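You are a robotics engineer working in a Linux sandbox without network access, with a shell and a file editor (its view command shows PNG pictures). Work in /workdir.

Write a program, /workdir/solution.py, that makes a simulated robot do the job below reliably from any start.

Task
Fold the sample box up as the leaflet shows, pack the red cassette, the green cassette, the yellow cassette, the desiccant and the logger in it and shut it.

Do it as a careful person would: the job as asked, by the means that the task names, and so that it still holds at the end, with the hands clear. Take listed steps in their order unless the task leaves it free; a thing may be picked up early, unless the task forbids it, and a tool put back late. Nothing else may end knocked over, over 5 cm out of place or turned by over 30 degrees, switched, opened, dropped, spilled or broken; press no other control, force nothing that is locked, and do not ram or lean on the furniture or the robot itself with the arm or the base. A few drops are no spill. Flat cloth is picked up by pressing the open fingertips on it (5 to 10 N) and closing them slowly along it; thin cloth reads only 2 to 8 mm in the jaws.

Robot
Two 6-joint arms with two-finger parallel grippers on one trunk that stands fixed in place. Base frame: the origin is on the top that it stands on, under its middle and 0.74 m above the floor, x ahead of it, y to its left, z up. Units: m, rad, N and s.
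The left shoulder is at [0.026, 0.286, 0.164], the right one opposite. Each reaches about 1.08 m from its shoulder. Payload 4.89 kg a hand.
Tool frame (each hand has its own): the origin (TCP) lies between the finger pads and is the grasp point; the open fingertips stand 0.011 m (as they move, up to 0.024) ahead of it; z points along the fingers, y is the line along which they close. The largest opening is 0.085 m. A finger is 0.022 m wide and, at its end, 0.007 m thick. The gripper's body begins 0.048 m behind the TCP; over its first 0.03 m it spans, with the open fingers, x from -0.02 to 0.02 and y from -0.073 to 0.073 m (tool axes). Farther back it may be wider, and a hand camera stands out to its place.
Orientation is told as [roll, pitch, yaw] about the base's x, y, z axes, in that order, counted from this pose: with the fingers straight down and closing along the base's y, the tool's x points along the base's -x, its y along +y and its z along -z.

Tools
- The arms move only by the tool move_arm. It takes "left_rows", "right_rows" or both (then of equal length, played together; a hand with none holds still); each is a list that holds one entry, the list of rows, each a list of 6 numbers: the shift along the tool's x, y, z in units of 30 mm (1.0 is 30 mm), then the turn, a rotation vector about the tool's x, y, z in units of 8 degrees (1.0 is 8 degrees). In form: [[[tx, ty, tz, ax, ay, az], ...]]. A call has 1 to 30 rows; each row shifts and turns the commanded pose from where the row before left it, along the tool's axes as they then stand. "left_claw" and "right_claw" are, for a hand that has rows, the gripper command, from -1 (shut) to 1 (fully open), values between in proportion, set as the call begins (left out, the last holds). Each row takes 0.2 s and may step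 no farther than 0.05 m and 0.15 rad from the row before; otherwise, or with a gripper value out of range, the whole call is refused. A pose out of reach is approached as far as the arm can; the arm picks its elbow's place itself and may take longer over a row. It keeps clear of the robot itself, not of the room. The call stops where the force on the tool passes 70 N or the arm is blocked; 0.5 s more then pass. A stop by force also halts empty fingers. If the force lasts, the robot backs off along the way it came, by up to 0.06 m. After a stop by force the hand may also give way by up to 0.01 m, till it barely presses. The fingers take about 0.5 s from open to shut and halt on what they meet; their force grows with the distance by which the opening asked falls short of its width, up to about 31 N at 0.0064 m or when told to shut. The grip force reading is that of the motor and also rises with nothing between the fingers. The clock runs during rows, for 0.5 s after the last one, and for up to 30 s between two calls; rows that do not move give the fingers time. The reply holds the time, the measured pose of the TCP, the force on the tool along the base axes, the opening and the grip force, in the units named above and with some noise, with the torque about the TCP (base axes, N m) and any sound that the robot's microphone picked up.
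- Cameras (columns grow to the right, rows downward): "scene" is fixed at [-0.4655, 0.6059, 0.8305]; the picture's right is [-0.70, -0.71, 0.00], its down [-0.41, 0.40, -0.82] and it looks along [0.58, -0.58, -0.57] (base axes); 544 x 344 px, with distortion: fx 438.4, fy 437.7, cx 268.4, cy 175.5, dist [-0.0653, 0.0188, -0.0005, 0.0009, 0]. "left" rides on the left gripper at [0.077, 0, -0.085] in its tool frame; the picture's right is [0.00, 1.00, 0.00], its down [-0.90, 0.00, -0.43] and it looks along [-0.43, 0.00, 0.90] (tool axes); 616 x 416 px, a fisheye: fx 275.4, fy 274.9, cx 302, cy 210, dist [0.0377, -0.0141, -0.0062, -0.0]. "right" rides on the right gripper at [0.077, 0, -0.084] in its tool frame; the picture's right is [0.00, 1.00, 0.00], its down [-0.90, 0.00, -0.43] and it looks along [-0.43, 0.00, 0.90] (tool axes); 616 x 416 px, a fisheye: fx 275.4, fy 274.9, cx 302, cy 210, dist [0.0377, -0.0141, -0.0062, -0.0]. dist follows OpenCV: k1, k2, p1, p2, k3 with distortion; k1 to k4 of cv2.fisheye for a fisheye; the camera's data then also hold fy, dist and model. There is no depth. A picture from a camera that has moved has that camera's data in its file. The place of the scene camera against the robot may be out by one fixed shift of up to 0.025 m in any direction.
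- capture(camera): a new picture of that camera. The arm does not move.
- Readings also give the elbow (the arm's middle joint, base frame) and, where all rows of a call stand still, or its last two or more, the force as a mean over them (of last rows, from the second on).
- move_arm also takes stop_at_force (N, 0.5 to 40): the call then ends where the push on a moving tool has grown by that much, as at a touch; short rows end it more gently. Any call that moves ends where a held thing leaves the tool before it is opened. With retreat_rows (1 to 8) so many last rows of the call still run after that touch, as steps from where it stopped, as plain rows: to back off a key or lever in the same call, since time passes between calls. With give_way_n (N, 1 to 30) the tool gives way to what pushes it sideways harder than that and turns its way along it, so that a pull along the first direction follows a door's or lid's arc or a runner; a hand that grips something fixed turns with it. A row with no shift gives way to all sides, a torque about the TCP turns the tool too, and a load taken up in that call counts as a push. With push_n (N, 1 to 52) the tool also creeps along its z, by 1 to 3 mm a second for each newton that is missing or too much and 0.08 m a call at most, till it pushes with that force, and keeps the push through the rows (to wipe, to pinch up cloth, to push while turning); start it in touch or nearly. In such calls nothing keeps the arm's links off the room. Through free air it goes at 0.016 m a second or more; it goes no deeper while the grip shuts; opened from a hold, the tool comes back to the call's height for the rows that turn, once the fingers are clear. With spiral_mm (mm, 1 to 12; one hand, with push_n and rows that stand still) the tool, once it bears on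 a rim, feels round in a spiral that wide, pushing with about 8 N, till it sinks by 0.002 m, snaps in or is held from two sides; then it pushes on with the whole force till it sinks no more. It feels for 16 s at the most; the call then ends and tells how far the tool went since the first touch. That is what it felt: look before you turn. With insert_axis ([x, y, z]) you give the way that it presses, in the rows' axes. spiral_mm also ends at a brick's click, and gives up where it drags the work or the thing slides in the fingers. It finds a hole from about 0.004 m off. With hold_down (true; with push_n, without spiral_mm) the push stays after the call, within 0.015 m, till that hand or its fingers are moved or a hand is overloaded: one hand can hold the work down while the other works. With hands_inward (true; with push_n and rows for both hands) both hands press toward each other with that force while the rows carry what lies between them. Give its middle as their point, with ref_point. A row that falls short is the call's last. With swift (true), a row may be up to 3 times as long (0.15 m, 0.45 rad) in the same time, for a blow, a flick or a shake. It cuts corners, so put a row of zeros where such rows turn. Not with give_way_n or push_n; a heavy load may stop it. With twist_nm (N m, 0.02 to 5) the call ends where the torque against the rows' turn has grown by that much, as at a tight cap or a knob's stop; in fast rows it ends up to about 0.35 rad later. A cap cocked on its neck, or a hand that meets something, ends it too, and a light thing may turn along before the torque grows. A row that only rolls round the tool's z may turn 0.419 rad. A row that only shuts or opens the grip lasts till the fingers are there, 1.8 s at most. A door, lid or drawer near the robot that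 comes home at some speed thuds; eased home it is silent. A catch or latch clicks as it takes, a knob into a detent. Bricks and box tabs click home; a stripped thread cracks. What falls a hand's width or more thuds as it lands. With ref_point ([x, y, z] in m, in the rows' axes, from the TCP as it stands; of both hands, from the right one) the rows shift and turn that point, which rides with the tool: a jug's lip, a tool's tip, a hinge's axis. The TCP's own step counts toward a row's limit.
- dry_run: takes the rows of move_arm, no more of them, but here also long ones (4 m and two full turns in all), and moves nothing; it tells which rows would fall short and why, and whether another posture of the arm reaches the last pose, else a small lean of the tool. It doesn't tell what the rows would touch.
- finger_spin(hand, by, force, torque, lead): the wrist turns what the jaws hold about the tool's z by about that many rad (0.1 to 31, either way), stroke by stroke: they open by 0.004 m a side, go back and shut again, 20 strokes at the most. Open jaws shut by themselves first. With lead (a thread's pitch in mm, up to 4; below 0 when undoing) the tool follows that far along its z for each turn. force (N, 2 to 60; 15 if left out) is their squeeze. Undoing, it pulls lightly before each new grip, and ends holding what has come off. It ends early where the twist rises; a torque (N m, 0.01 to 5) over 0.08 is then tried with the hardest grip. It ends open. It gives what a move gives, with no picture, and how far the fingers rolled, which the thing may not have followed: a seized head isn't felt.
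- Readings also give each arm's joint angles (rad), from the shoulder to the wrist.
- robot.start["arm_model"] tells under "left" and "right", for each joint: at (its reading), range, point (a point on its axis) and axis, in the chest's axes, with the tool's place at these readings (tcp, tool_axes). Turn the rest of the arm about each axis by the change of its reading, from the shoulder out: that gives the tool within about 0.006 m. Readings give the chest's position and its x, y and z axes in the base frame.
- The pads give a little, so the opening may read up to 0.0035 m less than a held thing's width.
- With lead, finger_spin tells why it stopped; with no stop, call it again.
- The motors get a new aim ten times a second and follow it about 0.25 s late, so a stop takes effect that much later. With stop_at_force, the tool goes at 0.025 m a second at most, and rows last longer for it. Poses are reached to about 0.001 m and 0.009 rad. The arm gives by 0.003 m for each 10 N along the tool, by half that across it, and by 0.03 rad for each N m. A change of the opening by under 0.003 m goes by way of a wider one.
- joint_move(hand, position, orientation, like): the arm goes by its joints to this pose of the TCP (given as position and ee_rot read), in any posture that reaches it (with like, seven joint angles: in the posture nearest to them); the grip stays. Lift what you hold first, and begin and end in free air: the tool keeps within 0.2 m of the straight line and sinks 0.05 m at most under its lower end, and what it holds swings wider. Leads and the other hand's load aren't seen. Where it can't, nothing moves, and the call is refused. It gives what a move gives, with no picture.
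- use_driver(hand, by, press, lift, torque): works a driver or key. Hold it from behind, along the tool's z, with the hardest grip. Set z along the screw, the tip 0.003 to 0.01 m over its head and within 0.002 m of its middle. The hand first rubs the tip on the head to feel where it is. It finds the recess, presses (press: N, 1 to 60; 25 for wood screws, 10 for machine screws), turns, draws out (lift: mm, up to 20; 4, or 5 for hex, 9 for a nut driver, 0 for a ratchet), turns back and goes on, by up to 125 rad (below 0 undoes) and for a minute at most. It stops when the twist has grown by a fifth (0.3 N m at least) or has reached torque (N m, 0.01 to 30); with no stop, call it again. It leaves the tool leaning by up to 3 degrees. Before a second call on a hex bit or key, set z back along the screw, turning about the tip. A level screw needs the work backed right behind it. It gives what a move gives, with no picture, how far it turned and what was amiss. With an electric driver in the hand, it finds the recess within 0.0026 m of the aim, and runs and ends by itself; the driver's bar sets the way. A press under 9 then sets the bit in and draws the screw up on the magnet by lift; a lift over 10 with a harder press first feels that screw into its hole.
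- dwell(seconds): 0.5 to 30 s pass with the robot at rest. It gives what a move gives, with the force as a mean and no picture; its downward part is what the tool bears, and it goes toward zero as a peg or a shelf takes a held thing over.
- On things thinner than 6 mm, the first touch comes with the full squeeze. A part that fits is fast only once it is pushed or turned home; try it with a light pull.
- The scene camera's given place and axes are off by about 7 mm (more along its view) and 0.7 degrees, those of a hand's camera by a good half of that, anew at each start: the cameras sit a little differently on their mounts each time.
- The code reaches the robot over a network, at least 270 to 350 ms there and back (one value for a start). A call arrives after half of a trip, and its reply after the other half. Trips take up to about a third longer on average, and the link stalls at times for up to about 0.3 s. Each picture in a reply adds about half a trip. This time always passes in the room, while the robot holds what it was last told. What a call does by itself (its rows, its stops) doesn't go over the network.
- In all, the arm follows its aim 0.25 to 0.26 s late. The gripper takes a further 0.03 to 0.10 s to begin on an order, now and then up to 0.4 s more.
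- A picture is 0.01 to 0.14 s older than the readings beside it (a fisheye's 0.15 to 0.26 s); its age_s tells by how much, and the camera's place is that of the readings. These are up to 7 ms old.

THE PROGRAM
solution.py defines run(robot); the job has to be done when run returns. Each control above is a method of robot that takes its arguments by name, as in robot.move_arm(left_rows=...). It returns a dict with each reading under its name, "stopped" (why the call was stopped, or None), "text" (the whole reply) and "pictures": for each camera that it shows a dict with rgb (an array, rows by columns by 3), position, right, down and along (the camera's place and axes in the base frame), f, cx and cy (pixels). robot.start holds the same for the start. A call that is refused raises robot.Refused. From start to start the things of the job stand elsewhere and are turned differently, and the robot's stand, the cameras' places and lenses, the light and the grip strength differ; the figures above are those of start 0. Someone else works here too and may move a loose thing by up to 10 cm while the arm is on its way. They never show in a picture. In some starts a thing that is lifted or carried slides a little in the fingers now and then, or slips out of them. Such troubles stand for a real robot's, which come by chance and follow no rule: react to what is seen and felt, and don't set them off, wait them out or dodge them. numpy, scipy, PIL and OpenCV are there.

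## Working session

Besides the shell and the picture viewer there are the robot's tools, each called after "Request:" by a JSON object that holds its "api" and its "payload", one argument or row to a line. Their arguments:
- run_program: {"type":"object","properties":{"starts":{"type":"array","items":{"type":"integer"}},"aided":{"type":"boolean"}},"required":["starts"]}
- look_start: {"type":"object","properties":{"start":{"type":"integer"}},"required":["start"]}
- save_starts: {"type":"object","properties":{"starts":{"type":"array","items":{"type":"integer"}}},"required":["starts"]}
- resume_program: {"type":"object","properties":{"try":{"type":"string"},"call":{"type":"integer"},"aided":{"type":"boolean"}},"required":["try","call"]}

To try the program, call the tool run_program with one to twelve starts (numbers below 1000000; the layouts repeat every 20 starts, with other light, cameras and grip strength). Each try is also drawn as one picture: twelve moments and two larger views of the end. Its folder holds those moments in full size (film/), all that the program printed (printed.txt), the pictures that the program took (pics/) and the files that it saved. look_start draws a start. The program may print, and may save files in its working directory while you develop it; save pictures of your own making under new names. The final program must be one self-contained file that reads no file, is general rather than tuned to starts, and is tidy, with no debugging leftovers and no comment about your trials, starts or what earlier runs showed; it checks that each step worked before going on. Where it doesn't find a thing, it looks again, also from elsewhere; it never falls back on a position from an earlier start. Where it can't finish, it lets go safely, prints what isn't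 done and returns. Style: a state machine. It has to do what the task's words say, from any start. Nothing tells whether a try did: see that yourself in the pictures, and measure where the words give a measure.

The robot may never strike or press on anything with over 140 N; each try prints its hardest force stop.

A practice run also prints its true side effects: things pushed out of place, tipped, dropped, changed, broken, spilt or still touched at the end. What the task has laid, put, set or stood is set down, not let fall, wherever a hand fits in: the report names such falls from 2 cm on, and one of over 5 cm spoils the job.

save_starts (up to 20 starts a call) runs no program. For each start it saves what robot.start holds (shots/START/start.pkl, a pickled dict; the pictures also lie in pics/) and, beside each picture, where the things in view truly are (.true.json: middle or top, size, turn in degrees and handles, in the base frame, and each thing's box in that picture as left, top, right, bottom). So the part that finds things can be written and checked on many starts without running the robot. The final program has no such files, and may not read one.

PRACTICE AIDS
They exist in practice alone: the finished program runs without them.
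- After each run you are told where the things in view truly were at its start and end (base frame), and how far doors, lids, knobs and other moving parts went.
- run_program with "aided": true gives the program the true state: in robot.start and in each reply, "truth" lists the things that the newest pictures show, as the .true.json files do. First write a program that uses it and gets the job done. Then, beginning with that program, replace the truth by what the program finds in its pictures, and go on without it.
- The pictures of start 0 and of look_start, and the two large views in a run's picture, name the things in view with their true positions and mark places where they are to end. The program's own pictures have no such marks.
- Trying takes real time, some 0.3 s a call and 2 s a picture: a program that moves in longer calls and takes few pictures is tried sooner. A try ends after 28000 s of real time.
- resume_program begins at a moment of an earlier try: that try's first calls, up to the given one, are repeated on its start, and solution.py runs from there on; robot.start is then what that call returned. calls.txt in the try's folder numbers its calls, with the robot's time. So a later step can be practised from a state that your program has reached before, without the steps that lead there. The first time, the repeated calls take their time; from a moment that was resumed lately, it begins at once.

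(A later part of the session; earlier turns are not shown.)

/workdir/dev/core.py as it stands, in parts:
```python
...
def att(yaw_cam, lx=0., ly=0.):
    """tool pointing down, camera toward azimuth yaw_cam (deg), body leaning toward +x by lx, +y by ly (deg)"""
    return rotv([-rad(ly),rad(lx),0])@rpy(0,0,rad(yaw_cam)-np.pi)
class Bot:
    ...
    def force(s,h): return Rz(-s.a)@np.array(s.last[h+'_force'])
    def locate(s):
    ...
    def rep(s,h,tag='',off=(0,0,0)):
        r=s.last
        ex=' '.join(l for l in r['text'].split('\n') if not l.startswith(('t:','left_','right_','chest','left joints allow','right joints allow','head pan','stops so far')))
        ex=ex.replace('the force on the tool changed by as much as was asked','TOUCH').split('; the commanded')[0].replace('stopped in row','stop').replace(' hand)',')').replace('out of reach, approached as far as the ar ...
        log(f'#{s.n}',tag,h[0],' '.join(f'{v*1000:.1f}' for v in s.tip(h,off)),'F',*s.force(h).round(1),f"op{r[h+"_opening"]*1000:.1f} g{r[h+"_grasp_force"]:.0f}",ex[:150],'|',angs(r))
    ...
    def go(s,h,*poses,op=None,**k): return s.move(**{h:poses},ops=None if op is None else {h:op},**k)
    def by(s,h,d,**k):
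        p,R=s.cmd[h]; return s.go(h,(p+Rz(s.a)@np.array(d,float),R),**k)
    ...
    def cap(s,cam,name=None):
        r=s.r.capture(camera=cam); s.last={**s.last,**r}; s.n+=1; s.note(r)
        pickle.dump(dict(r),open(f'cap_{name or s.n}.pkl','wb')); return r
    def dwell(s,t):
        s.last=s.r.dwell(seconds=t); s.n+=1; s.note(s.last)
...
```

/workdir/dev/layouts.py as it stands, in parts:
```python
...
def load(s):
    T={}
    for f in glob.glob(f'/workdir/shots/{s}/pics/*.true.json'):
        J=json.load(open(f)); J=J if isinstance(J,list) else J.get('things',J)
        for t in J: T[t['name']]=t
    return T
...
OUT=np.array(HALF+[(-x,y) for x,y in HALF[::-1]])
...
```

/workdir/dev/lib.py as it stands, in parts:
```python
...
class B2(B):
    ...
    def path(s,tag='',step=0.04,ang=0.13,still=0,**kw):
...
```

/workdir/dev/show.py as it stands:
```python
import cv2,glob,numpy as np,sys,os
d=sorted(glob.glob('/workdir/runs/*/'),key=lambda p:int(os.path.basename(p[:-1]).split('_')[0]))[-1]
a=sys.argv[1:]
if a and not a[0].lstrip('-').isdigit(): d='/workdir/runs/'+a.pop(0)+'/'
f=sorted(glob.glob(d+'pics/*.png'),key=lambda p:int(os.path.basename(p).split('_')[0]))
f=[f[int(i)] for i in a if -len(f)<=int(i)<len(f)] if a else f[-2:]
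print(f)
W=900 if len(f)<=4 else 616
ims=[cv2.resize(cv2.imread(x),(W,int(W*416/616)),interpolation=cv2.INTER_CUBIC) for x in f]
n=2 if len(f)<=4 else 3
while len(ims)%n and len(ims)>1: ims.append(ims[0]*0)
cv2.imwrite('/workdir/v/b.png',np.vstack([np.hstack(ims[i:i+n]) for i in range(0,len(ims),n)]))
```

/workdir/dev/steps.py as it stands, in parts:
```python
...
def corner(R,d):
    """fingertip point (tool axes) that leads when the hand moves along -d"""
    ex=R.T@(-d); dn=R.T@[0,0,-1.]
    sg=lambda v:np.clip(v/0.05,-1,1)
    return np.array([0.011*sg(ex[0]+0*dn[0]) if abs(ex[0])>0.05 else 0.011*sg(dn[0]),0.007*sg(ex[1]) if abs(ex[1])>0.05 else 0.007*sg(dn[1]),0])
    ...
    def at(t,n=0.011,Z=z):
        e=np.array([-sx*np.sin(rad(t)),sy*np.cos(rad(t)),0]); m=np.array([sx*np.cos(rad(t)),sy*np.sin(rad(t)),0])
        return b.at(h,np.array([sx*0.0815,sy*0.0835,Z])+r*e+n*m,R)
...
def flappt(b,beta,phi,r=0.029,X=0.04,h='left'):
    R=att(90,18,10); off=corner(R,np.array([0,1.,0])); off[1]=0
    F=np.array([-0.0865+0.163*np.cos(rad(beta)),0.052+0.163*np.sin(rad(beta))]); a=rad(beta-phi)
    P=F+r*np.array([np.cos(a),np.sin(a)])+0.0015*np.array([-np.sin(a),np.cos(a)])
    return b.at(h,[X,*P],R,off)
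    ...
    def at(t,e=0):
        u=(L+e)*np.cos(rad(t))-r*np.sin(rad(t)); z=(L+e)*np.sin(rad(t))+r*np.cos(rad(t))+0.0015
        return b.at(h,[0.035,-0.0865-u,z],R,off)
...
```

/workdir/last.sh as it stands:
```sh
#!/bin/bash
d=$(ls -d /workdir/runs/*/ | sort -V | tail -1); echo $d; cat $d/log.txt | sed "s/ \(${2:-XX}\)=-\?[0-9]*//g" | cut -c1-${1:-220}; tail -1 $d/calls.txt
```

View /workdir/v/b.png

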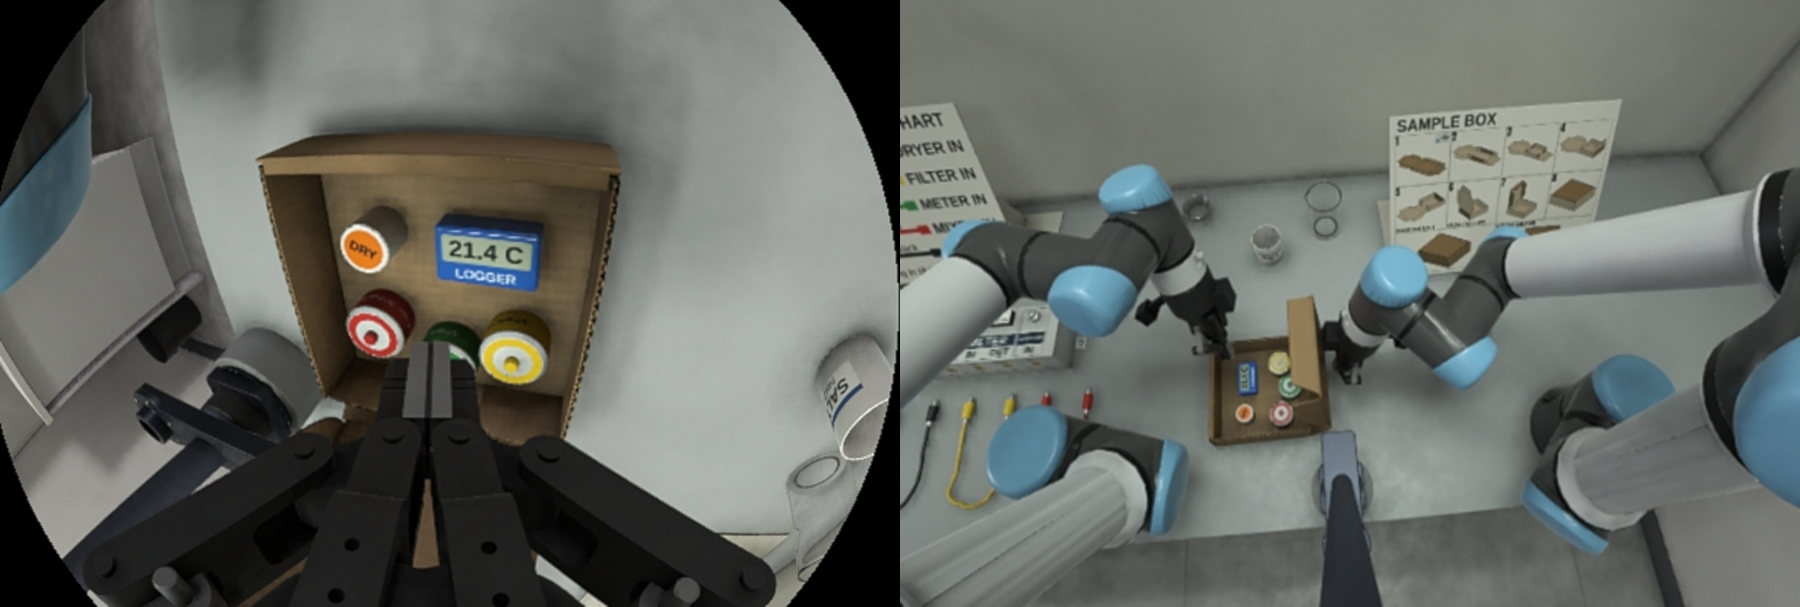

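```bash
cd /workdir && cat > solution.py <<'EOF'
import sys; sys.path.insert(0,'/workdir/dev')
from steps import *
def run(robot):
    b=Bot(robot); b.op={'left':0.0,'right':0.0}; b.cap('scene'); b.locate(); b.rep('left')
    h='right'; R=att(-90,0,-15); off=corner(R,np.array([0,-1.,0])); off[1]=0
    X=0.025; r=0.018
    b.go('left',flappt(b,28,30,0.025,X)); b.go('left',flappt(b,28,66,r,X),step=0.004,still=1); b.rep('left')
    b.by(h,[0,-0.015,0.015],step=0.005); b.rep(h,'off')
    b.go(h,b.at(h,[X,-0.11,0.1],R,off),b.at(h,[X,-0.11,0.04],R,off)); b.go(h,b.at(h,[X,-0.0875,0.04],R,off),step=0.004,still=1); b.rep(h,'back',off)
    for be,ph in ((28,80),(26,92),(22,104),(18,106),(14,106),(11,104),(9,102),(7,100)):
        b.go('left',flappt(b,be,ph,r,X),step=0.004,still=1); b.rep('left',f'{be} {ph}')
        if np.linalg.norm(b.force('left'))>10: return
    b.cap('left'); b.rep(h)
    Rl=att(90,18,10)
    b.by('left',[0,0.012,0.001],step=0.002,still=2); b.rep('left','away')
    b.by('left',[0,0.012,0.01],step=0.005,still=2); b.rep('left','away')
    b.go('left',b.at('left',[X,0.11,0.11],Rl),b.at('left',[X,0.06,0.11],Rl),step=0.02); b.rep('left','above')
    for z in (0.085,0.075,0.065,0.058,0.054,0.051):
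        b.go('left',b.at('left',[X,0.06,z+0.003],Rl),step=0.006,still=1); b.rep('left',f'z{z}')
        if b.force('left')[2]>10: break
    b.dwell(3); b.by(h,[0,-0.02,0],step=0.005); b.rep(h,'off')
    b.by('left',[0,0,0.01],step=0.003); b.rep('left'); b.by('left',[0,0,0.05],step=0.005); b.rep('left')
    b.dwell(30); b.cap('left'); b.cap('scene'); b.rep('left')
EOF
```

```text
(no output)
```

Request:
{"api": "resume_program", "payload": {
  "try": "058_start11",
  "call": 365,
  "aided": true
}}

```text
start 11: the program ran to its end; ended at 772 s after 31 calls; force stops 0; side effects: none; picture: runs/061_start11/film.png
truly, at the start (base frame, m): sample box middle [0.149, -0.244, 0.002], turned -163.0 degrees; red cassette middle [0.44, 0.359, 0.016], turned -123.0 degrees; sample box inside top [0.149, -0.246, 0.003], turned -163.0 degrees; green cassette middle [0.416, 0.028, 0.016], turned -44.0 degrees; yellow cassette middle [0.335, 0.054, 0.016], turned -41.0 degrees; desiccant middle [0.335, 0.224, 0.015], turned 68.0 degrees; logger middle [0.575, 0.084, 0.01], turned 126.0 degrees; leaflet middle [0.48, -0.339, 0.133], turned -89.0 degrees; salt pot middle [0.459, 0.115, 0.03], turned -79.0 degrees; weighing dish middle [0.579, 0.275, 0.012], turned -95.0 degrees; spare beaker middle [0.518, -0.005, 0.048], turned -93.0 degrees; sample box left back ear middle [0.283, -0.32, 0.002], turned to 0.0 degrees (shut 90.0, open 0.0); sample box left side middle [0.251, -0.213, 0.002], turned to 0.0 degrees (shut 90.0, open 0.0); sample box left lid wing middle [0.306, -0.428, 0.002], turned to 0.0 degrees (shut 90.0, open 0.0); sample box left front ear middle [0.218, -0.106, 0.002], turned to -0.0 degrees (shut 90.0, open 0.0); sample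 box back wall middle [0.182, -0.351, 0.002], turned to -0.0 degrees (shut 90.0, open 0.0)
truly, at the end (base frame, m): sample box middle [0.176, 0.114, 0.002], turned 180.0 degrees; sample box back wall middle [0.175, 0.026, 0.027], turned to 87.5 degrees (shut 90.0, open 0.0); sample box wall top middle [0.176, 0.197, 0.052], turned to 89.9 degrees (shut 90.0, open 0.0); sample box lid flap middle [0.176, 0.189, 0.03], turned to 86.8 degrees (shut 90.0, open 0.0); sample box lid middle [0.176, 0.107, 0.051], turned to 92.9 degrees (shut 90.0, open 0.0); sample box inner wall middle [0.176, 0.194, 0.027], turned to 89.3 degrees (shut 90.0, open 0.0); sample box front wall middle [0.176, 0.201, 0.027], turned to 89.4 degrees (shut 90.0, open 0.0); sample box left lid wing middle [0.253, 0.109, 0.031], turned to 88.1 degrees (shut 90.0, open 0.0); sample box left side middle [0.257, 0.113, 0.027], turned to 89.3 degrees (shut 90.0, open 0.0); sample box right lid wing middle [0.099, 0.11, 0.031], turned to 89.7 degrees (shut 90.0, open 0.0); sample box right side middle [0.094, 0.114, 0.027], turned to 89.3 degrees (shut 90.0, open 0.0); salt pot middle [0.459, 0.115, 0.03], turned -79.0 degrees; spare beaker middle [0.518, -0.005, 0.048], turned -93.0 degrees; weighing dish middle [0.579, 0.275, 0.012], turned -95.0 degrees; leaflet middle [0.48, -0.339, 0.133], turned -89.0 degrees
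truly, parts that move: sample box left back ear turns from 90 (shut) to 0 (open) degrees: 0 at the start, 0 to 0 on the way, 0 at the end; sample box left side turns from 90 (shut) to 0 (open) degrees: 0 at the start, 0 to 89.3 on the way, 89.3 at the end; sample box left lid wing turns from 90 (shut) to 0 (open) degrees: 0 at the start, 0 to 88.2 on the way, 88.1 at the end; sample box left front ear turns from 90 (shut) to 0 (open) degrees: -0 at the start, -0 to -0 on the way, -0 at the end; sample box back wall turns from 90 (shut) to 0 (open) degrees: -0 at the start, -0 to 90.5 on the way, 87.5 at the end; sample box lid turns from 90 (shut) to 0 (open) degrees: 61.8 at the start, 61.7 to 92.9 on the way, 92.9 at the end; sample box lid flap turns from 90 (shut) to 0 (open) degrees: 58.8 at the start, 58.8 to 104.6 on the way, 86.8 at the end; sample box right lid wing turns from 90 (shut) to 0 (open) degrees: 90.1 at the start, 89.7 to 90.1 on the way, 89.7 at the end
```

```bash
cd /workdir && ./last.sh 220 'FW\|IW\|WT\|LFE\|RFE\|LBE\|RBE\|LS\|RS'; python dev/show.py
```

```text
/workdir/runs/061_start11/
#1  l 69.2 136.1 146.4 F 0.0 -0.4 -0.7 op0.1 g28 taken | B(175,110,0) BW=90 LW=88 LID=62 FLAP=59 RW=90
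#3  l 24.7 83.0 116.8 F 0.2 2.0 0.4 op0.1 g27  | B(175,110,0) BW=90 LW=88 LID=62 FLAP=64 RW=90
#4 off r 0.5 -19.8 111.9 F 0.5 0.0 0.6 op0.1 g31  | B(175,110,0) BW=90 LW=88 LID=62 FLAP=64 RW=90
#6 back r 24.6 -87.6 38.8 F -0.2 -0.0 -0.2 op0.1 g29  | B(175,111,0) BW=90 LW=88 LID=62 FLAP=66 RW=90
#7 28 80 l 24.6 80.9 113.4 F -0.9 1.8 1.1 op0.1 g27  | B(175,111,0) BW=90 LW=88 LID=62 FLAP=78 RW=90
#8 26 92 l 24.5 78.9 106.0 F 0.9 3.2 0.9 op0.1 g28  | B(175,111,0) BW=90 LW=88 LID=64 FLAP=93 RW=90
#9 22 104 l 24.7 79.1 93.9 F 0.3 4.1 1.6 op0.1 g29  | B(175,111,0) BW=90 LW=88 LID=69 FLAP=103 RW=90
#10 18 106 l 24.6 81.7 81.7 F -0.0 3.3 1.0 op0.1 g29  | B(175,111,0) BW=89 LW=88 LID=74 FLAP=105 RW=90
#11 14 106 l 23.7 83.9 71.9 F -0.0 3.4 1.5 op0.1 g29  | B(175,111,0) BW=88 LW=88 LID=78 FLAP=103 RW=90
#12 11 104 l 24.4 84.9 63.9 F -0.2 2.6 1.2 op0.1 g29  | B(175,112,0) BW=88 LW=88 LID=82 FLAP=102 RW=90
#13 9 102 l 24.8 85.9 58.1 F -0.3 3.3 0.4 op0.1 g29  | B(176,113,0) BW=87 LW=88 LID=84 FLAP=100 RW=90
#14 7 100 l 24.6 86.7 53.4 F 0.2 2.4 4.0 op0.1 g29  | B(176,113,0) BW=87 LW=88 LID=86 FLAP=98 RW=90
#15  r 24.8 -98.4 35.8 F -0.8 -3.3 0.1 op0.1 g29 taken | B(176,113,0) BW=87 LW=88 LID=86 FLAP=98 RW=90
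#16 away l 24.6 98.6 52.8 F -0.1 0.5 -0.6 op0.1 g28  | B(176,114,0) BW=87 LW=88 LID=86 FLAP=91 RW=90
#17 away l 24.6 110.7 62.6 F 0.4 -0.8 -0.2 op0.1 g27  | B(176,114,0) BW=87 LW=88 LID=86 FLAP=91 RW=90
#18 above l 26.0 58.6 109.5 F -0.4 -0.4 0.6 op0.1 g27  | B(176,114,0) BW=87 LW=88 LID=86 FLAP=91 RW=90
#19 z0.085 l 26.1 59.2 88.8 F -0.1 -0.4 0.4 op0.1 g28  | B(176,114,0) BW=87 LW=88 LID=86 FLAP=91 RW=90
#20 z0.075 l 25.4 59.3 78.3 F 0.2 0.5 0.9 op0.1 g27  | B(176,114,0) BW=87 LW=88 LID=86 FLAP=91 RW=90
#21 z0.065 l 26.1 59.2 67.9 F -0.1 0.3 0.9 op0.1 g28  | B(176,114,0) BW=87 LW=88 LID=88 FLAP=90 RW=90
#22 z0.058 l 25.6 60.4 60.8 F -0.2 0.2 -0.6 op0.1 g27  | B(176,114,0) BW=87 LW=88 LID=91 FLAP=88 RW=90
#23 z0.054 l 25.7 60.2 57.4 F 0.4 0.8 0.8 op0.1 g28  | B(176,114,0) BW=87 LW=88 LID=92 FLAP=88 RW=90
#24 z0.051 l 25.9 60.2 54.8 F -0.4 -0.8 1.2 op0.1 g28  | B(176,114,0) BW=88 LW=88 LID=93 FLAP=87 RW=90
#26 off r 24.2 -118.0 35.7 F 0.1 0.4 0.2 op0.1 g31  | B(176,114,0) BW=88 LW=88 LID=93 FLAP=87 RW=90
#27  l 25.5 60.4 63.6 F -0.2 0.7 -0.1 op0.1 g27  | B(176,114,0) BW=88 LW=88 LID=93 FLAP=87 RW=90
#28  l 26.1 59.5 115.3 F 0.2 0.3 0.1 op0.1 g27  | B(176,114,0) BW=88 LW=88 LID=93 FLAP=87 RW=90
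#31  l 26.0 59.4 115.4 F -0.5 -0.1 0.2 op0.1 g28 taken | BW=88 LW=88 LID=93 FLAP=87 RW=90
396 771.8 s capture
['/workdir/runs/061_start11/pics/460_left.png', '/workdir/runs/061_start11/pics/461_scene.png']
```

View /workdir/v/b.png

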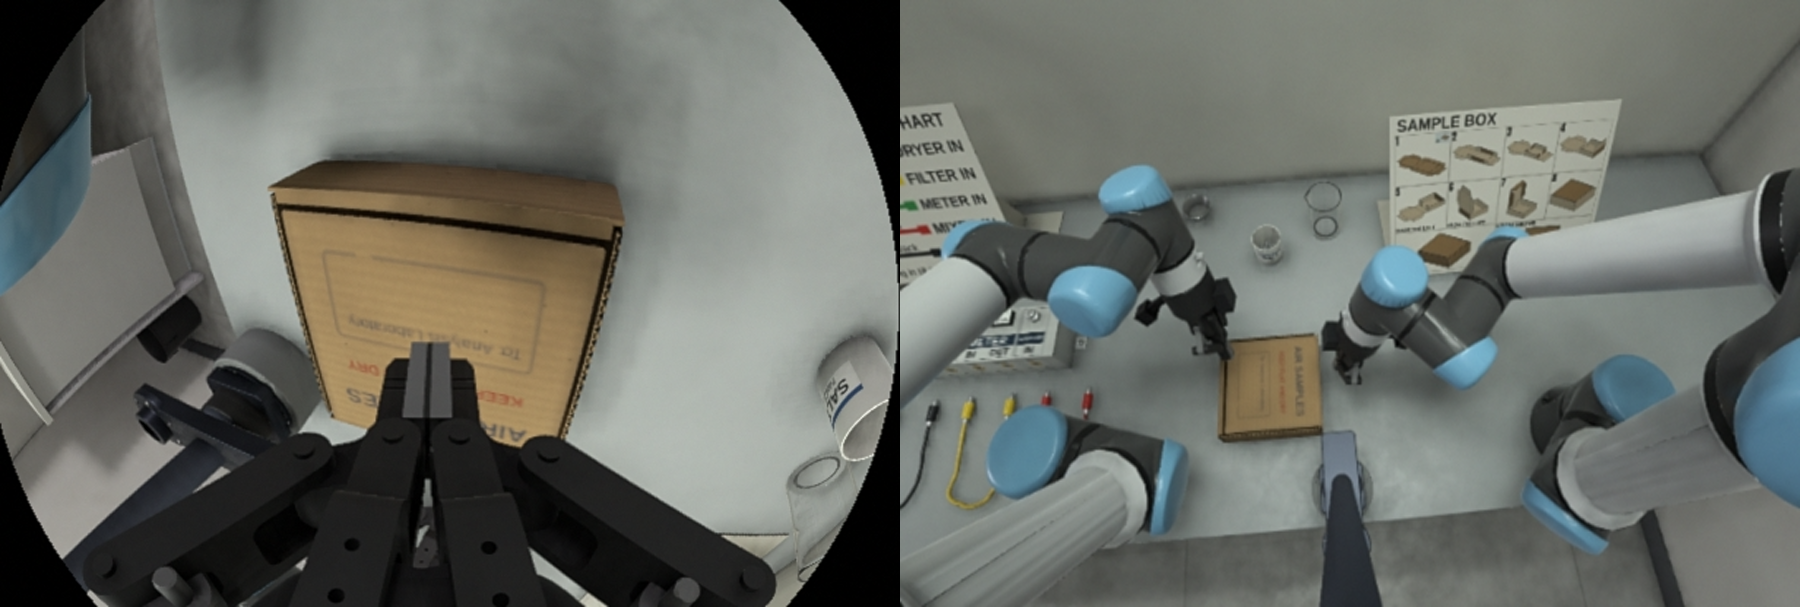

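```bash
cd /workdir && for r in 029 034 035 037 038 044 045 054; do echo "#### $r"; cat runs/${r}_start11/solution.py | tail -n +3; head -3 runs/${r}_start11/calls.txt | cut -c1-150; tail -1 runs/${r}_start11/calls.txt | cut -c1-100; done
```

```text
#### 029
def run(robot):
    b=Bot(robot); b.locate()
    b.go('right',(np.array([0.36,-0.35,0.38]),att(-120)))
    b.go('left',(np.array([0.3,0.0,0.25]),att(110)))
    b.go('left',(np.array([0.17,-0.1,0.2]),att(90))); b.cap('left'); b.locate()
    drag(b,'left',(0.04,0.111),att(90),(0.105,-0.16,0))
    b.go('left',(np.array([0.27,0.0,0.2]),att(150)),op=0)
    b.go('right',(np.array([0.28,-0.22,0.33]),att(-90)),(np.array([0.15,-0.13,0.2]),att(-90)),op=0)
    hold(b,'right',-0.035,0.045,lx=-6,ly=0); b.cap('right'); b.locate()
    panel(b,'left',(0.0815,0.055),(1,0),0.05,134,180,0,10,90,wait=5)
    unhold(b,'right',0.12); b.locate()
    carry(b,'left',(0.0815,0.05),att(90),(0.16,-0.18,0))
    b.go('right',b.at('right',[-0.14,0.05,0.12],att(-180))); b.cap('left'); b.locate()
    hold(b,'left',0.03,0.06,lx=8); b.locate()
    panel(b,'right',(-0.0815,0.055),(-1,0),0.05,134,-180,0,-4,wait=5)
    unhold(b,'left'); b.go('right',b.at('right',[-0.1,0.05,0.2],att(-90))); b.cap('left'); b.locate()
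    carry(b,'left',(0.0815,0.05),att(90),(0.165,-0.02,0))
    b.go('right',(np.array([0.2,-0.18,0.2]),att(-90))); b.cap('right'); b.locate()
    hold(b,'left',0,0.05,depth=0.008); b.locate()
    ear(b,'right',1,-1); ear(b,'right',-1,-1)
    unhold(b,'left'); b.go('left',(np.array([0.2,0.15,0.2]),att(90))); b.cap('left'); b.locate()
    hold(b,'right',0,-0.045)
    ear(b,'left',1,1); ear(b,'left',-1,1); b.cap('scene')
    b.go('left',b.at('left',[0,0.2,0.12],att(90))); b.cap('left'); b.rep('left')
1 2.6 s move_arm
2 5.4 s move_arm
3 7.3 s move_arm
92 180.9 s capture
#### 034
def run(robot):
    b=Bot(robot); b.op={'left':0,'right':0}; b.cap('left'); b.locate()
    front(b); unhold(b,'right'); b.locate(); earhold(b); b.cap('left'); roll(b); b.cap('scene'); b.cap('left')
1 2.6 s move_arm
2 5.4 s move_arm
3 7.3 s move_arm
129 246.8 s capture
#### 035
def run(robot):
    b=Bot(robot); b.op={'left':0,'right':0.085}; b.cap('left'); b.locate()
    roll(b); b.cap('scene'); b.cap('left')
1 2.6 s move_arm
2 5.4 s move_arm
3 7.3 s move_arm
121 235.0 s capture
#### 037
def run(robot):
    b=Bot(robot); b.op={'left':0,'right':0.085}; b.cap('left'); b.locate(); b.rep('left')
    h='left'; R=att(0); Y0=0.0865
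    b.go(h,b.at(h,[0,Y0+0.002-0.016,0.02],R,op=0.032),op=0.032,still=2); b.rep(h,'open')
    b.go(h,b.at(h,[0,Y0+0.002-0.016,0.007],R),step=0.005,still=2); b.rep(h,'low')
    b.go(h,b.at(h,[0,Y0+0.002-0.010,0.006],R,op=0.01),op=0,step=0.003,still=4); b.rep(h,'pinch')
    b.go(h,b.at(h,[0,Y0+0.002-0.005,0.006],R,op=0.01),op=0,step=0.003,still=4); b.rep(h,'pinch')
    b.dwell(2); b.rep(h,'dwell'); log(b.last['text'])
    b.cap('left')
    b.go(h,b.cmd[h],op=0.04,still=2); b.rep(h,'opened'); b.by(h,[0,0,0.08]); b.rep(h,'up'); b.cap('left')
1 2.6 s move_arm
2 5.4 s move_arm
3 7.3 s move_arm
125 242.0 s capture
#### 038
def run(robot):
    b=Bot(robot); b.op={'left':0.04,'right':0.085}; b.cap('left'); b.locate(); b.rep('left')
    h='left'; R=att(0,5); Y0=0.0865
    b.go(h,b.at(h,[0,Y0-0.006,0.07],R,op=0),op=0,still=2); b.rep(h,'above')
    for z in (0.056,0.052,0.048,0.044):
        b.go(h,b.at(h,[0,Y0-0.006,z],R),step=0.003,still=2); b.rep(h,'press')
    b.by(h,[0,0,0.04]); b.rep(h,'up')
    b.go(h,b.at(h,[0,0.2,0.15],att(90))); b.cap('left')
    b.by('right',[0,0,0.08]); b.go('right',b.at('right',[0,0,0.1],att(-90))); b.go('right',b.at('right',[0,0.0,0.08],att(-90,0,-30))); b.cap('right'); b.rep('right')
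1 2.6 s move_arm
2 5.4 s move_arm
3 7.3 s move_arm
137 260.0 s capture
#### 044
def run(robot):
    b=Bot(robot); b.op={'left':0.0,'right':0.085}; b.cap('right'); b.locate(); b.rep('left')
    b.go('right',(np.array([0.2,-0.15,0.22]),att(-90)),op=0); b.cap('right'); b.locate()
    carry(b,'left',(0.0815,-0.03),att(90),(0.168,0.10,0))
    b.go('left',b.at('left',[0.03,0.08,0.15],att(90,12)),op=0); b.cap('left'); b.locate()
    hold2(b,'right',0.03,-0.24,att(-90,4,-4)); b.cap('scene'); b.locate()
    at,rep=swing(b); b.cap('scene'); rep('')
    h='left'; R=att(90,12)
    top=lambda t,e=0:b.at(h,[0.03,-0.0865+0.17*np.cos(rad(t))-(0.052+e)*np.sin(rad(t)),0.0015+0.17*np.sin(rad(t))+(0.052+e)*np.cos(rad(t))],R)
    b.go(h,at(0.19,0.19),top(45,0.01)); b.go(h,*[top(t) for t in range(40,-1,-10)],step=0.015,still=3); b.rep(h,'flat')
    b.go(h,top(10),top(20),top(35),step=0.015,still=3); b.rep(h,'up'); b.cap('scene'); b.rep(h)
1 2.6 s move_arm
2 5.4 s move_arm
3 7.3 s move_arm
169 315.6 s capture
#### 045
def run(robot):
    b=Bot(robot); b.op={'left':0.0,'right':0.0}; b.cap('scene'); b.locate(); b.rep('left')
    b.by('right',[0,0,0.03],step=0.01); b.by('right',[0,0,0.12]); b.sync=None
    b.cmd={h:b.pose(h) for h in HANDS}; b.cap('right'); b.locate(); b.rep('right')
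    carry(b,'left',(0.0815,-0.03),att(90),(0.138,0.11,0))
    b.go('left',(np.array([0.27,0.0,0.2]),att(150)),op=0); b.cap('scene'); b.locate()
    hold2(b,'right',-0.05,-0.232,att(-90,-10,0)); b.cap('left'); b.locate()
    panel(b,'left',(0.077,-0.228),(1,0),0.04,160,180,0,10,90,wait=5)
    unhold(b,'right',0.12)
    b.go('right',b.at('right',[-0.14,-0.232,0.12],att(-180))); b.cap('left'); b.locate()
    hold(b,'left',0.035,-0.228,lx=8); b.locate()
    panel(b,'right',(-0.077,-0.232),(-1,0),0.04,160,-180,0,-4,wait=5)
    unhold(b,'left',0.12); b.go('right',b.at('right',[-0.04,-0.26,0.2],att(-90))); b.cap('left'); b.cap('right'); b.locate(); b.rep('left')
1 2.6 s move_arm
2 5.4 s move_arm
3 7.3 s move_arm
214 406.6 s capture
#### 054
def run(robot):
    b=Bot(robot); b.op={'left':0.0,'right':0.0}; b.cap('right'); b.cap('scene'); b.locate(); b.rep('left')
    carry(b,'left',(0.0815,-0.03),att(90),(0.175,0.10,0))
    hold(b,'left',0,-0.165,lx=4,ly=10); b.cap('scene'); b.locate()
    panel(b,'right',(0.03,-0.30),(0,-1),0.04,118,-90,15,0)
    unhold(b,'left',0.12); b.cap('scene'); b.locate()
    pinchfront(b); b.cap('scene'); b.locate()
    at,rep=lift1(b,'right',(0.03,-0.0865),(0,-1),0.215,att(-90,12),8,((48,0.001),(55,0.003),(62,0.008),(70,0.016),(80,0.02),(91,0.02)))
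    for t in (10,20,30,40):
        b.go('right',lidpush(b,t,0.14,0.02),step=0.01,still=1); b.rep('right',f't{t}')
    b.cap('scene')
    b.go('right',*[lidpush(b,t,0.14,0.02) for t in (30,20,10,0)],*[lidarc(b,t) for t in (80,70,60,50,40,30,20)],lidarc(b,20,e=0.02),lidarc(b,20,e=0.02,drop=-0.1),step=0.015)
    unpinch(b); b.cap('scene'); b.locate(); b.rep('left')
    b.go('left',(np.array([0.35,0.15,0.25]),att(90))); b.cap('left'); b.cap('scene')
    pack(b); b.cap('scene'); b.rep('left')
1 2.6 s move_arm
2 5.4 s move_arm
3 7.3 s move_arm
315 607.7 s capture
```

```bash
cd /workdir && cat dev/layouts.py; ls runs/029_start11 runs/003*/ | head -60; python - <<'EOF'
import pickle
r=pickle.load(open('runs/029_start11/cap_3.pkl','rb')) if 0 else None
import glob
f=sorted(glob.glob('runs/029_start11/cap_*.pkl'))[0]
r=pickle.load(open(f,'rb'))
print(r.keys()); p=r['pictures']; print({k:{a:(b if a!='rgb' else b.shape) for a,b in v.items()} for k,v in p.items()})
for t in r['truth']:
    if 'ear' in t['name'] or t['name']=='sample box' or 'logger' in t['name']: print(t)
EOF
ls runs/061_start11/pics | head -20
```

```text
import json,glob,numpy as np,cv2
def load(s):
    T={}
    for f in glob.glob(f'/workdir/shots/{s}/pics/*.true.json'):
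        J=json.load(open(f)); J=J if isinstance(J,list) else J.get('things',J)
        for t in J: T[t['name']]=t
    return T
HALF=[(0,0.191),(0.076,0.191),(0.0815,0.137),(0.0835,0.1415),(0.115,0.1415),(0.129,0.125),(0.1315,0.0835),(0.1315,-0.0835),(0.129,-0.125),(0.115,-0.14),(0.0815,-0.14),(0.077,-0.142),(0.117,-0.187),(0.117,-0.277),(0.077,-0.294),(0.072,-0.3),(0.062,-0.34),(0,-0.34)]
OUT=np.array(HALF+[(-x,y) for x,y in HALF[::-1]])
if __name__=='__main__':
    tiles=[]
    for s in range(20):
        T=load(s); S=400; im=np.full((400,380,3),235,np.uint8)
        px=lambda p:(int((p[0]+0.25)*S),int((0.45-p[1])*S))
        for v in (-.2,0,.2,.4,.6): cv2.line(im,px((v,.45)),px((v,-.55)),(215,215,215)); cv2.line(im,px((-.25,v-.2)),px((.7,v-.2)),(215,215,215))
        for c,r in (((0,0),.05),((.06,.42),.075),((.06,-.42),.075)): cv2.circle(im,px(c),int(r*S),(60,60,60),-1)
        for n,t in T.items():
            if n=='sample box':
                a=np.radians(t['yaw']+180); R=np.array([[np.cos(a),-np.sin(a)],[np.sin(a),np.cos(a)]])
                cv2.polylines(im,[np.array([px(p) for p in OUT@R.T+t['centre'][:2]])],True,(30,90,160),1); cv2.circle(im,px(t['centre']),2,(30,90,160),-1)
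            elif n=='leaflet':
                a=np.radians(t['yaw']); R=np.array([[np.cos(a),-np.sin(a)],[np.sin(a),np.cos(a)]])
                Q=np.array([(-1,-1),(1,-1),(1,1),(-1,1)])*np.array(t['size'][:2])/2
                cv2.polylines(im,[np.array([px(p) for p in Q@R.T+t['centre'][:2]])],True,(0,0,0),1)
            elif 'box' not in n and 'size' in t:
                col={'red':(0,0,220),'gre':(0,160,0),'yel':(0,200,220),'des':(0,120,255),'log':(220,80,0)}.get(n[:3])
                cv2.circle(im,px(t['centre']),int(t['size'][0]/2*S),col or (90,90,90),-1 if col else 1)
        cv2.putText(im,str(s),(5,20),0,.6,(0,0,0),1); im[:,-1]=0; im[-1]=0; tiles.append(im)
    cv2.imwrite('/workdir/v/a.png',np.vstack([np.hstack(tiles[i:i+5]) for i in range(0,20,5)]))
runs/003_start2/:
calls.txt
cap_1.pkl
cap_10.pkl
cap_11.pkl
cap_2.pkl
cap_3.pkl
cap_4.pkl
cap_5.pkl
cap_6.pkl
cap_7.pkl
cap_8.pkl
cap_9.pkl
film.png
printed.txt
solution.py

runs/029_start11:
calls.txt
cap_17.pkl
cap_38.pkl
cap_4.pkl
cap_55.pkl
cap_63.pkl
cap_78.pkl
cap_90.pkl
cap_92.pkl
film
film.png
log.txt
pics
printed.txt
solution.py
dict_keys(['stopped', 'text', 'taken', 'truth', 'pictures'])
{'right': {'position': array([ 0.0749, -0.2116,  0.1099]), 'right': array([-0.9879, -0.1106, -0.1085]), 'down': array([-0.1468,  0.8917,  0.428 ]), 'along': array([ 0.0494,  0.4388, -0.8973]), 'f': 275.4, 'cx': 302.0, 'cy': 210.0, 'fy': 274.9, 'dist': array([ 0.0377, -0.0141, -0.0062, -0.    ]), 'model': 'fisheye', 'age_s': 0.229, 'rgb': (416, 616, 3)}}
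{'name': 'sample box', 'centre': [0.118, -0.175, 0.002], 'size': [0.163, 0.173, 0.003], 'yaw': -174.0, 'tilt': 0, 'foot_top_z': [0.0, 0.003]}
{'name': 'logger', 'centre': [0.575, 0.084, 0.01], 'size': [0.056, 0.034, 0.02], 'yaw': 126.0, 'tilt': 0, 'foot_top_z': [0.0, 0.02]}
{'name': 'sample box right front ear', 'centre': [-0.001, -0.075, 0.002], 'handles': [[0.001, -0.052, 0.002]], 'moves': 'turns', 'axis': [0.99, 0.11, 0.0], 'pivot': [0.002, -0.104, 0.002], 'now': 0.1, 'shut_open': [90.0, 0.0]}
{'name': 'sample box left front ear', 'centre': [0.211, -0.051, 0.002], 'handles': [[0.198, -0.03, 0.002]], 'moves': 'turns', 'axis': [0.99, 0.11, 0.0], 'pivot': [0.215, -0.08, 0.002], 'now': 0.0, 'shut_open': [90.0, 0.0]}
{'name': 'sample box right back ear', 'centre': [0.024, -0.297, 0.002], 'handles': [[0.031, -0.318, 0.002]], 'moves': 'turns', 'axis': [-0.99, -0.11, 0.0], 'pivot': [0.02, -0.27, 0.002], 'now': 0.0, 'shut_open': [90.0, 0.0]}
429_scene.json
429_scene.png
430_scene.json
430_scene.png
444_left.json
444_left.png
460_left.json
460_left.png
461_scene.json
461_scene.png
```

```bash
cd /workdir && cat runs/003_start2/solution.py | head -40; cat > dev/o1.py <<'EOF'
import sys; sys.path.insert(0,'/workdir/dev')
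from lib import *
from layouts import OUT
import glob
ims=[]
for f in ['runs/029_start11/cap_4.pkl']+sorted(glob.glob('runs/003_start2/cap_*.pkl'))[:11]:
    r=pickle.load(open(f,'rb')); cam,p=next(iter(r['pictures'].items()))
    if cam=='scene': continue
    ims.append(cv2.putText(np.ascontiguousarray(p['rgb'][...,::-1]),f[5:]+' '+cam+str(np.round(p['position'],2)),(60,20),0,.5,(0,255,255)))
while len(ims)%3: ims.append(ims[0]*0)
cv2.imwrite('v/a.png',np.vstack([np.hstack(ims[i:i+3]) for i in range(0,len(ims),3)]))
EOF
python dev/o1.py
```

```text
import sys; sys.path.insert(0,'/workdir/dev')
from lib import *
def run(robot):
    b=B(robot)
    b.go('left',[0.45,0.4,0.35],rpy(0,0,0))
    b.go('right',[0.40,-0.1,0.35],rpy(0,0,0))
    b.go('right',[0.48,-0.14,0.29],rpy(0,-0.3,0)); b.cap('right')
    b.go('right',[0.48,-0.26,0.29],rpy(0,-0.3,0)); b.cap('right')
    b.go('right',[0.49,-0.38,0.29],rpy(0,-0.3,0)); b.cap('right')
    b.go('right',[0.44,-0.38,0.21],rpy(0,-0.3,0)); b.cap('right')
    b.go('right',[0.44,-0.28,0.21],rpy(0,-0.3,0)); b.cap('right')
    b.go('right',[0.44,-0.16,0.21],rpy(0,-0.3,0)); b.cap('right')
    b.go('right',[0.40,-0.2,0.3],rpy(0,0,0))
    b.go('right',[0.45,-0.7,0.35],rpy(0,0,-0.3))
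    b.go('left',[0.3,0.1,0.3],rpy(0,0.3,0))
    b.go('left',[0.2,-0.1,0.25],rpy(0,0.4,0)); b.cap('left')
    b.go('left',[0.2,0.0,0.12],rpy(0,0.4,0)); b.cap('left')
    b.go('left',[0.2,-0.1,0.12],rpy(0,0.4,0)); b.cap('left')
    b.go('left',[0.2,-0.2,0.12],rpy(0,0.4,0)); b.cap('left')
    r=b.cap('scene')
    for k in range(1,12):
        for t in pickle.load(open(f'cap_{k}.pkl','rb'))['truth']:
            if 'box' in t['name']: b.__dict__.setdefault('T',{})[t['name']]=t
    for t in b.T.values(): print(t)
```

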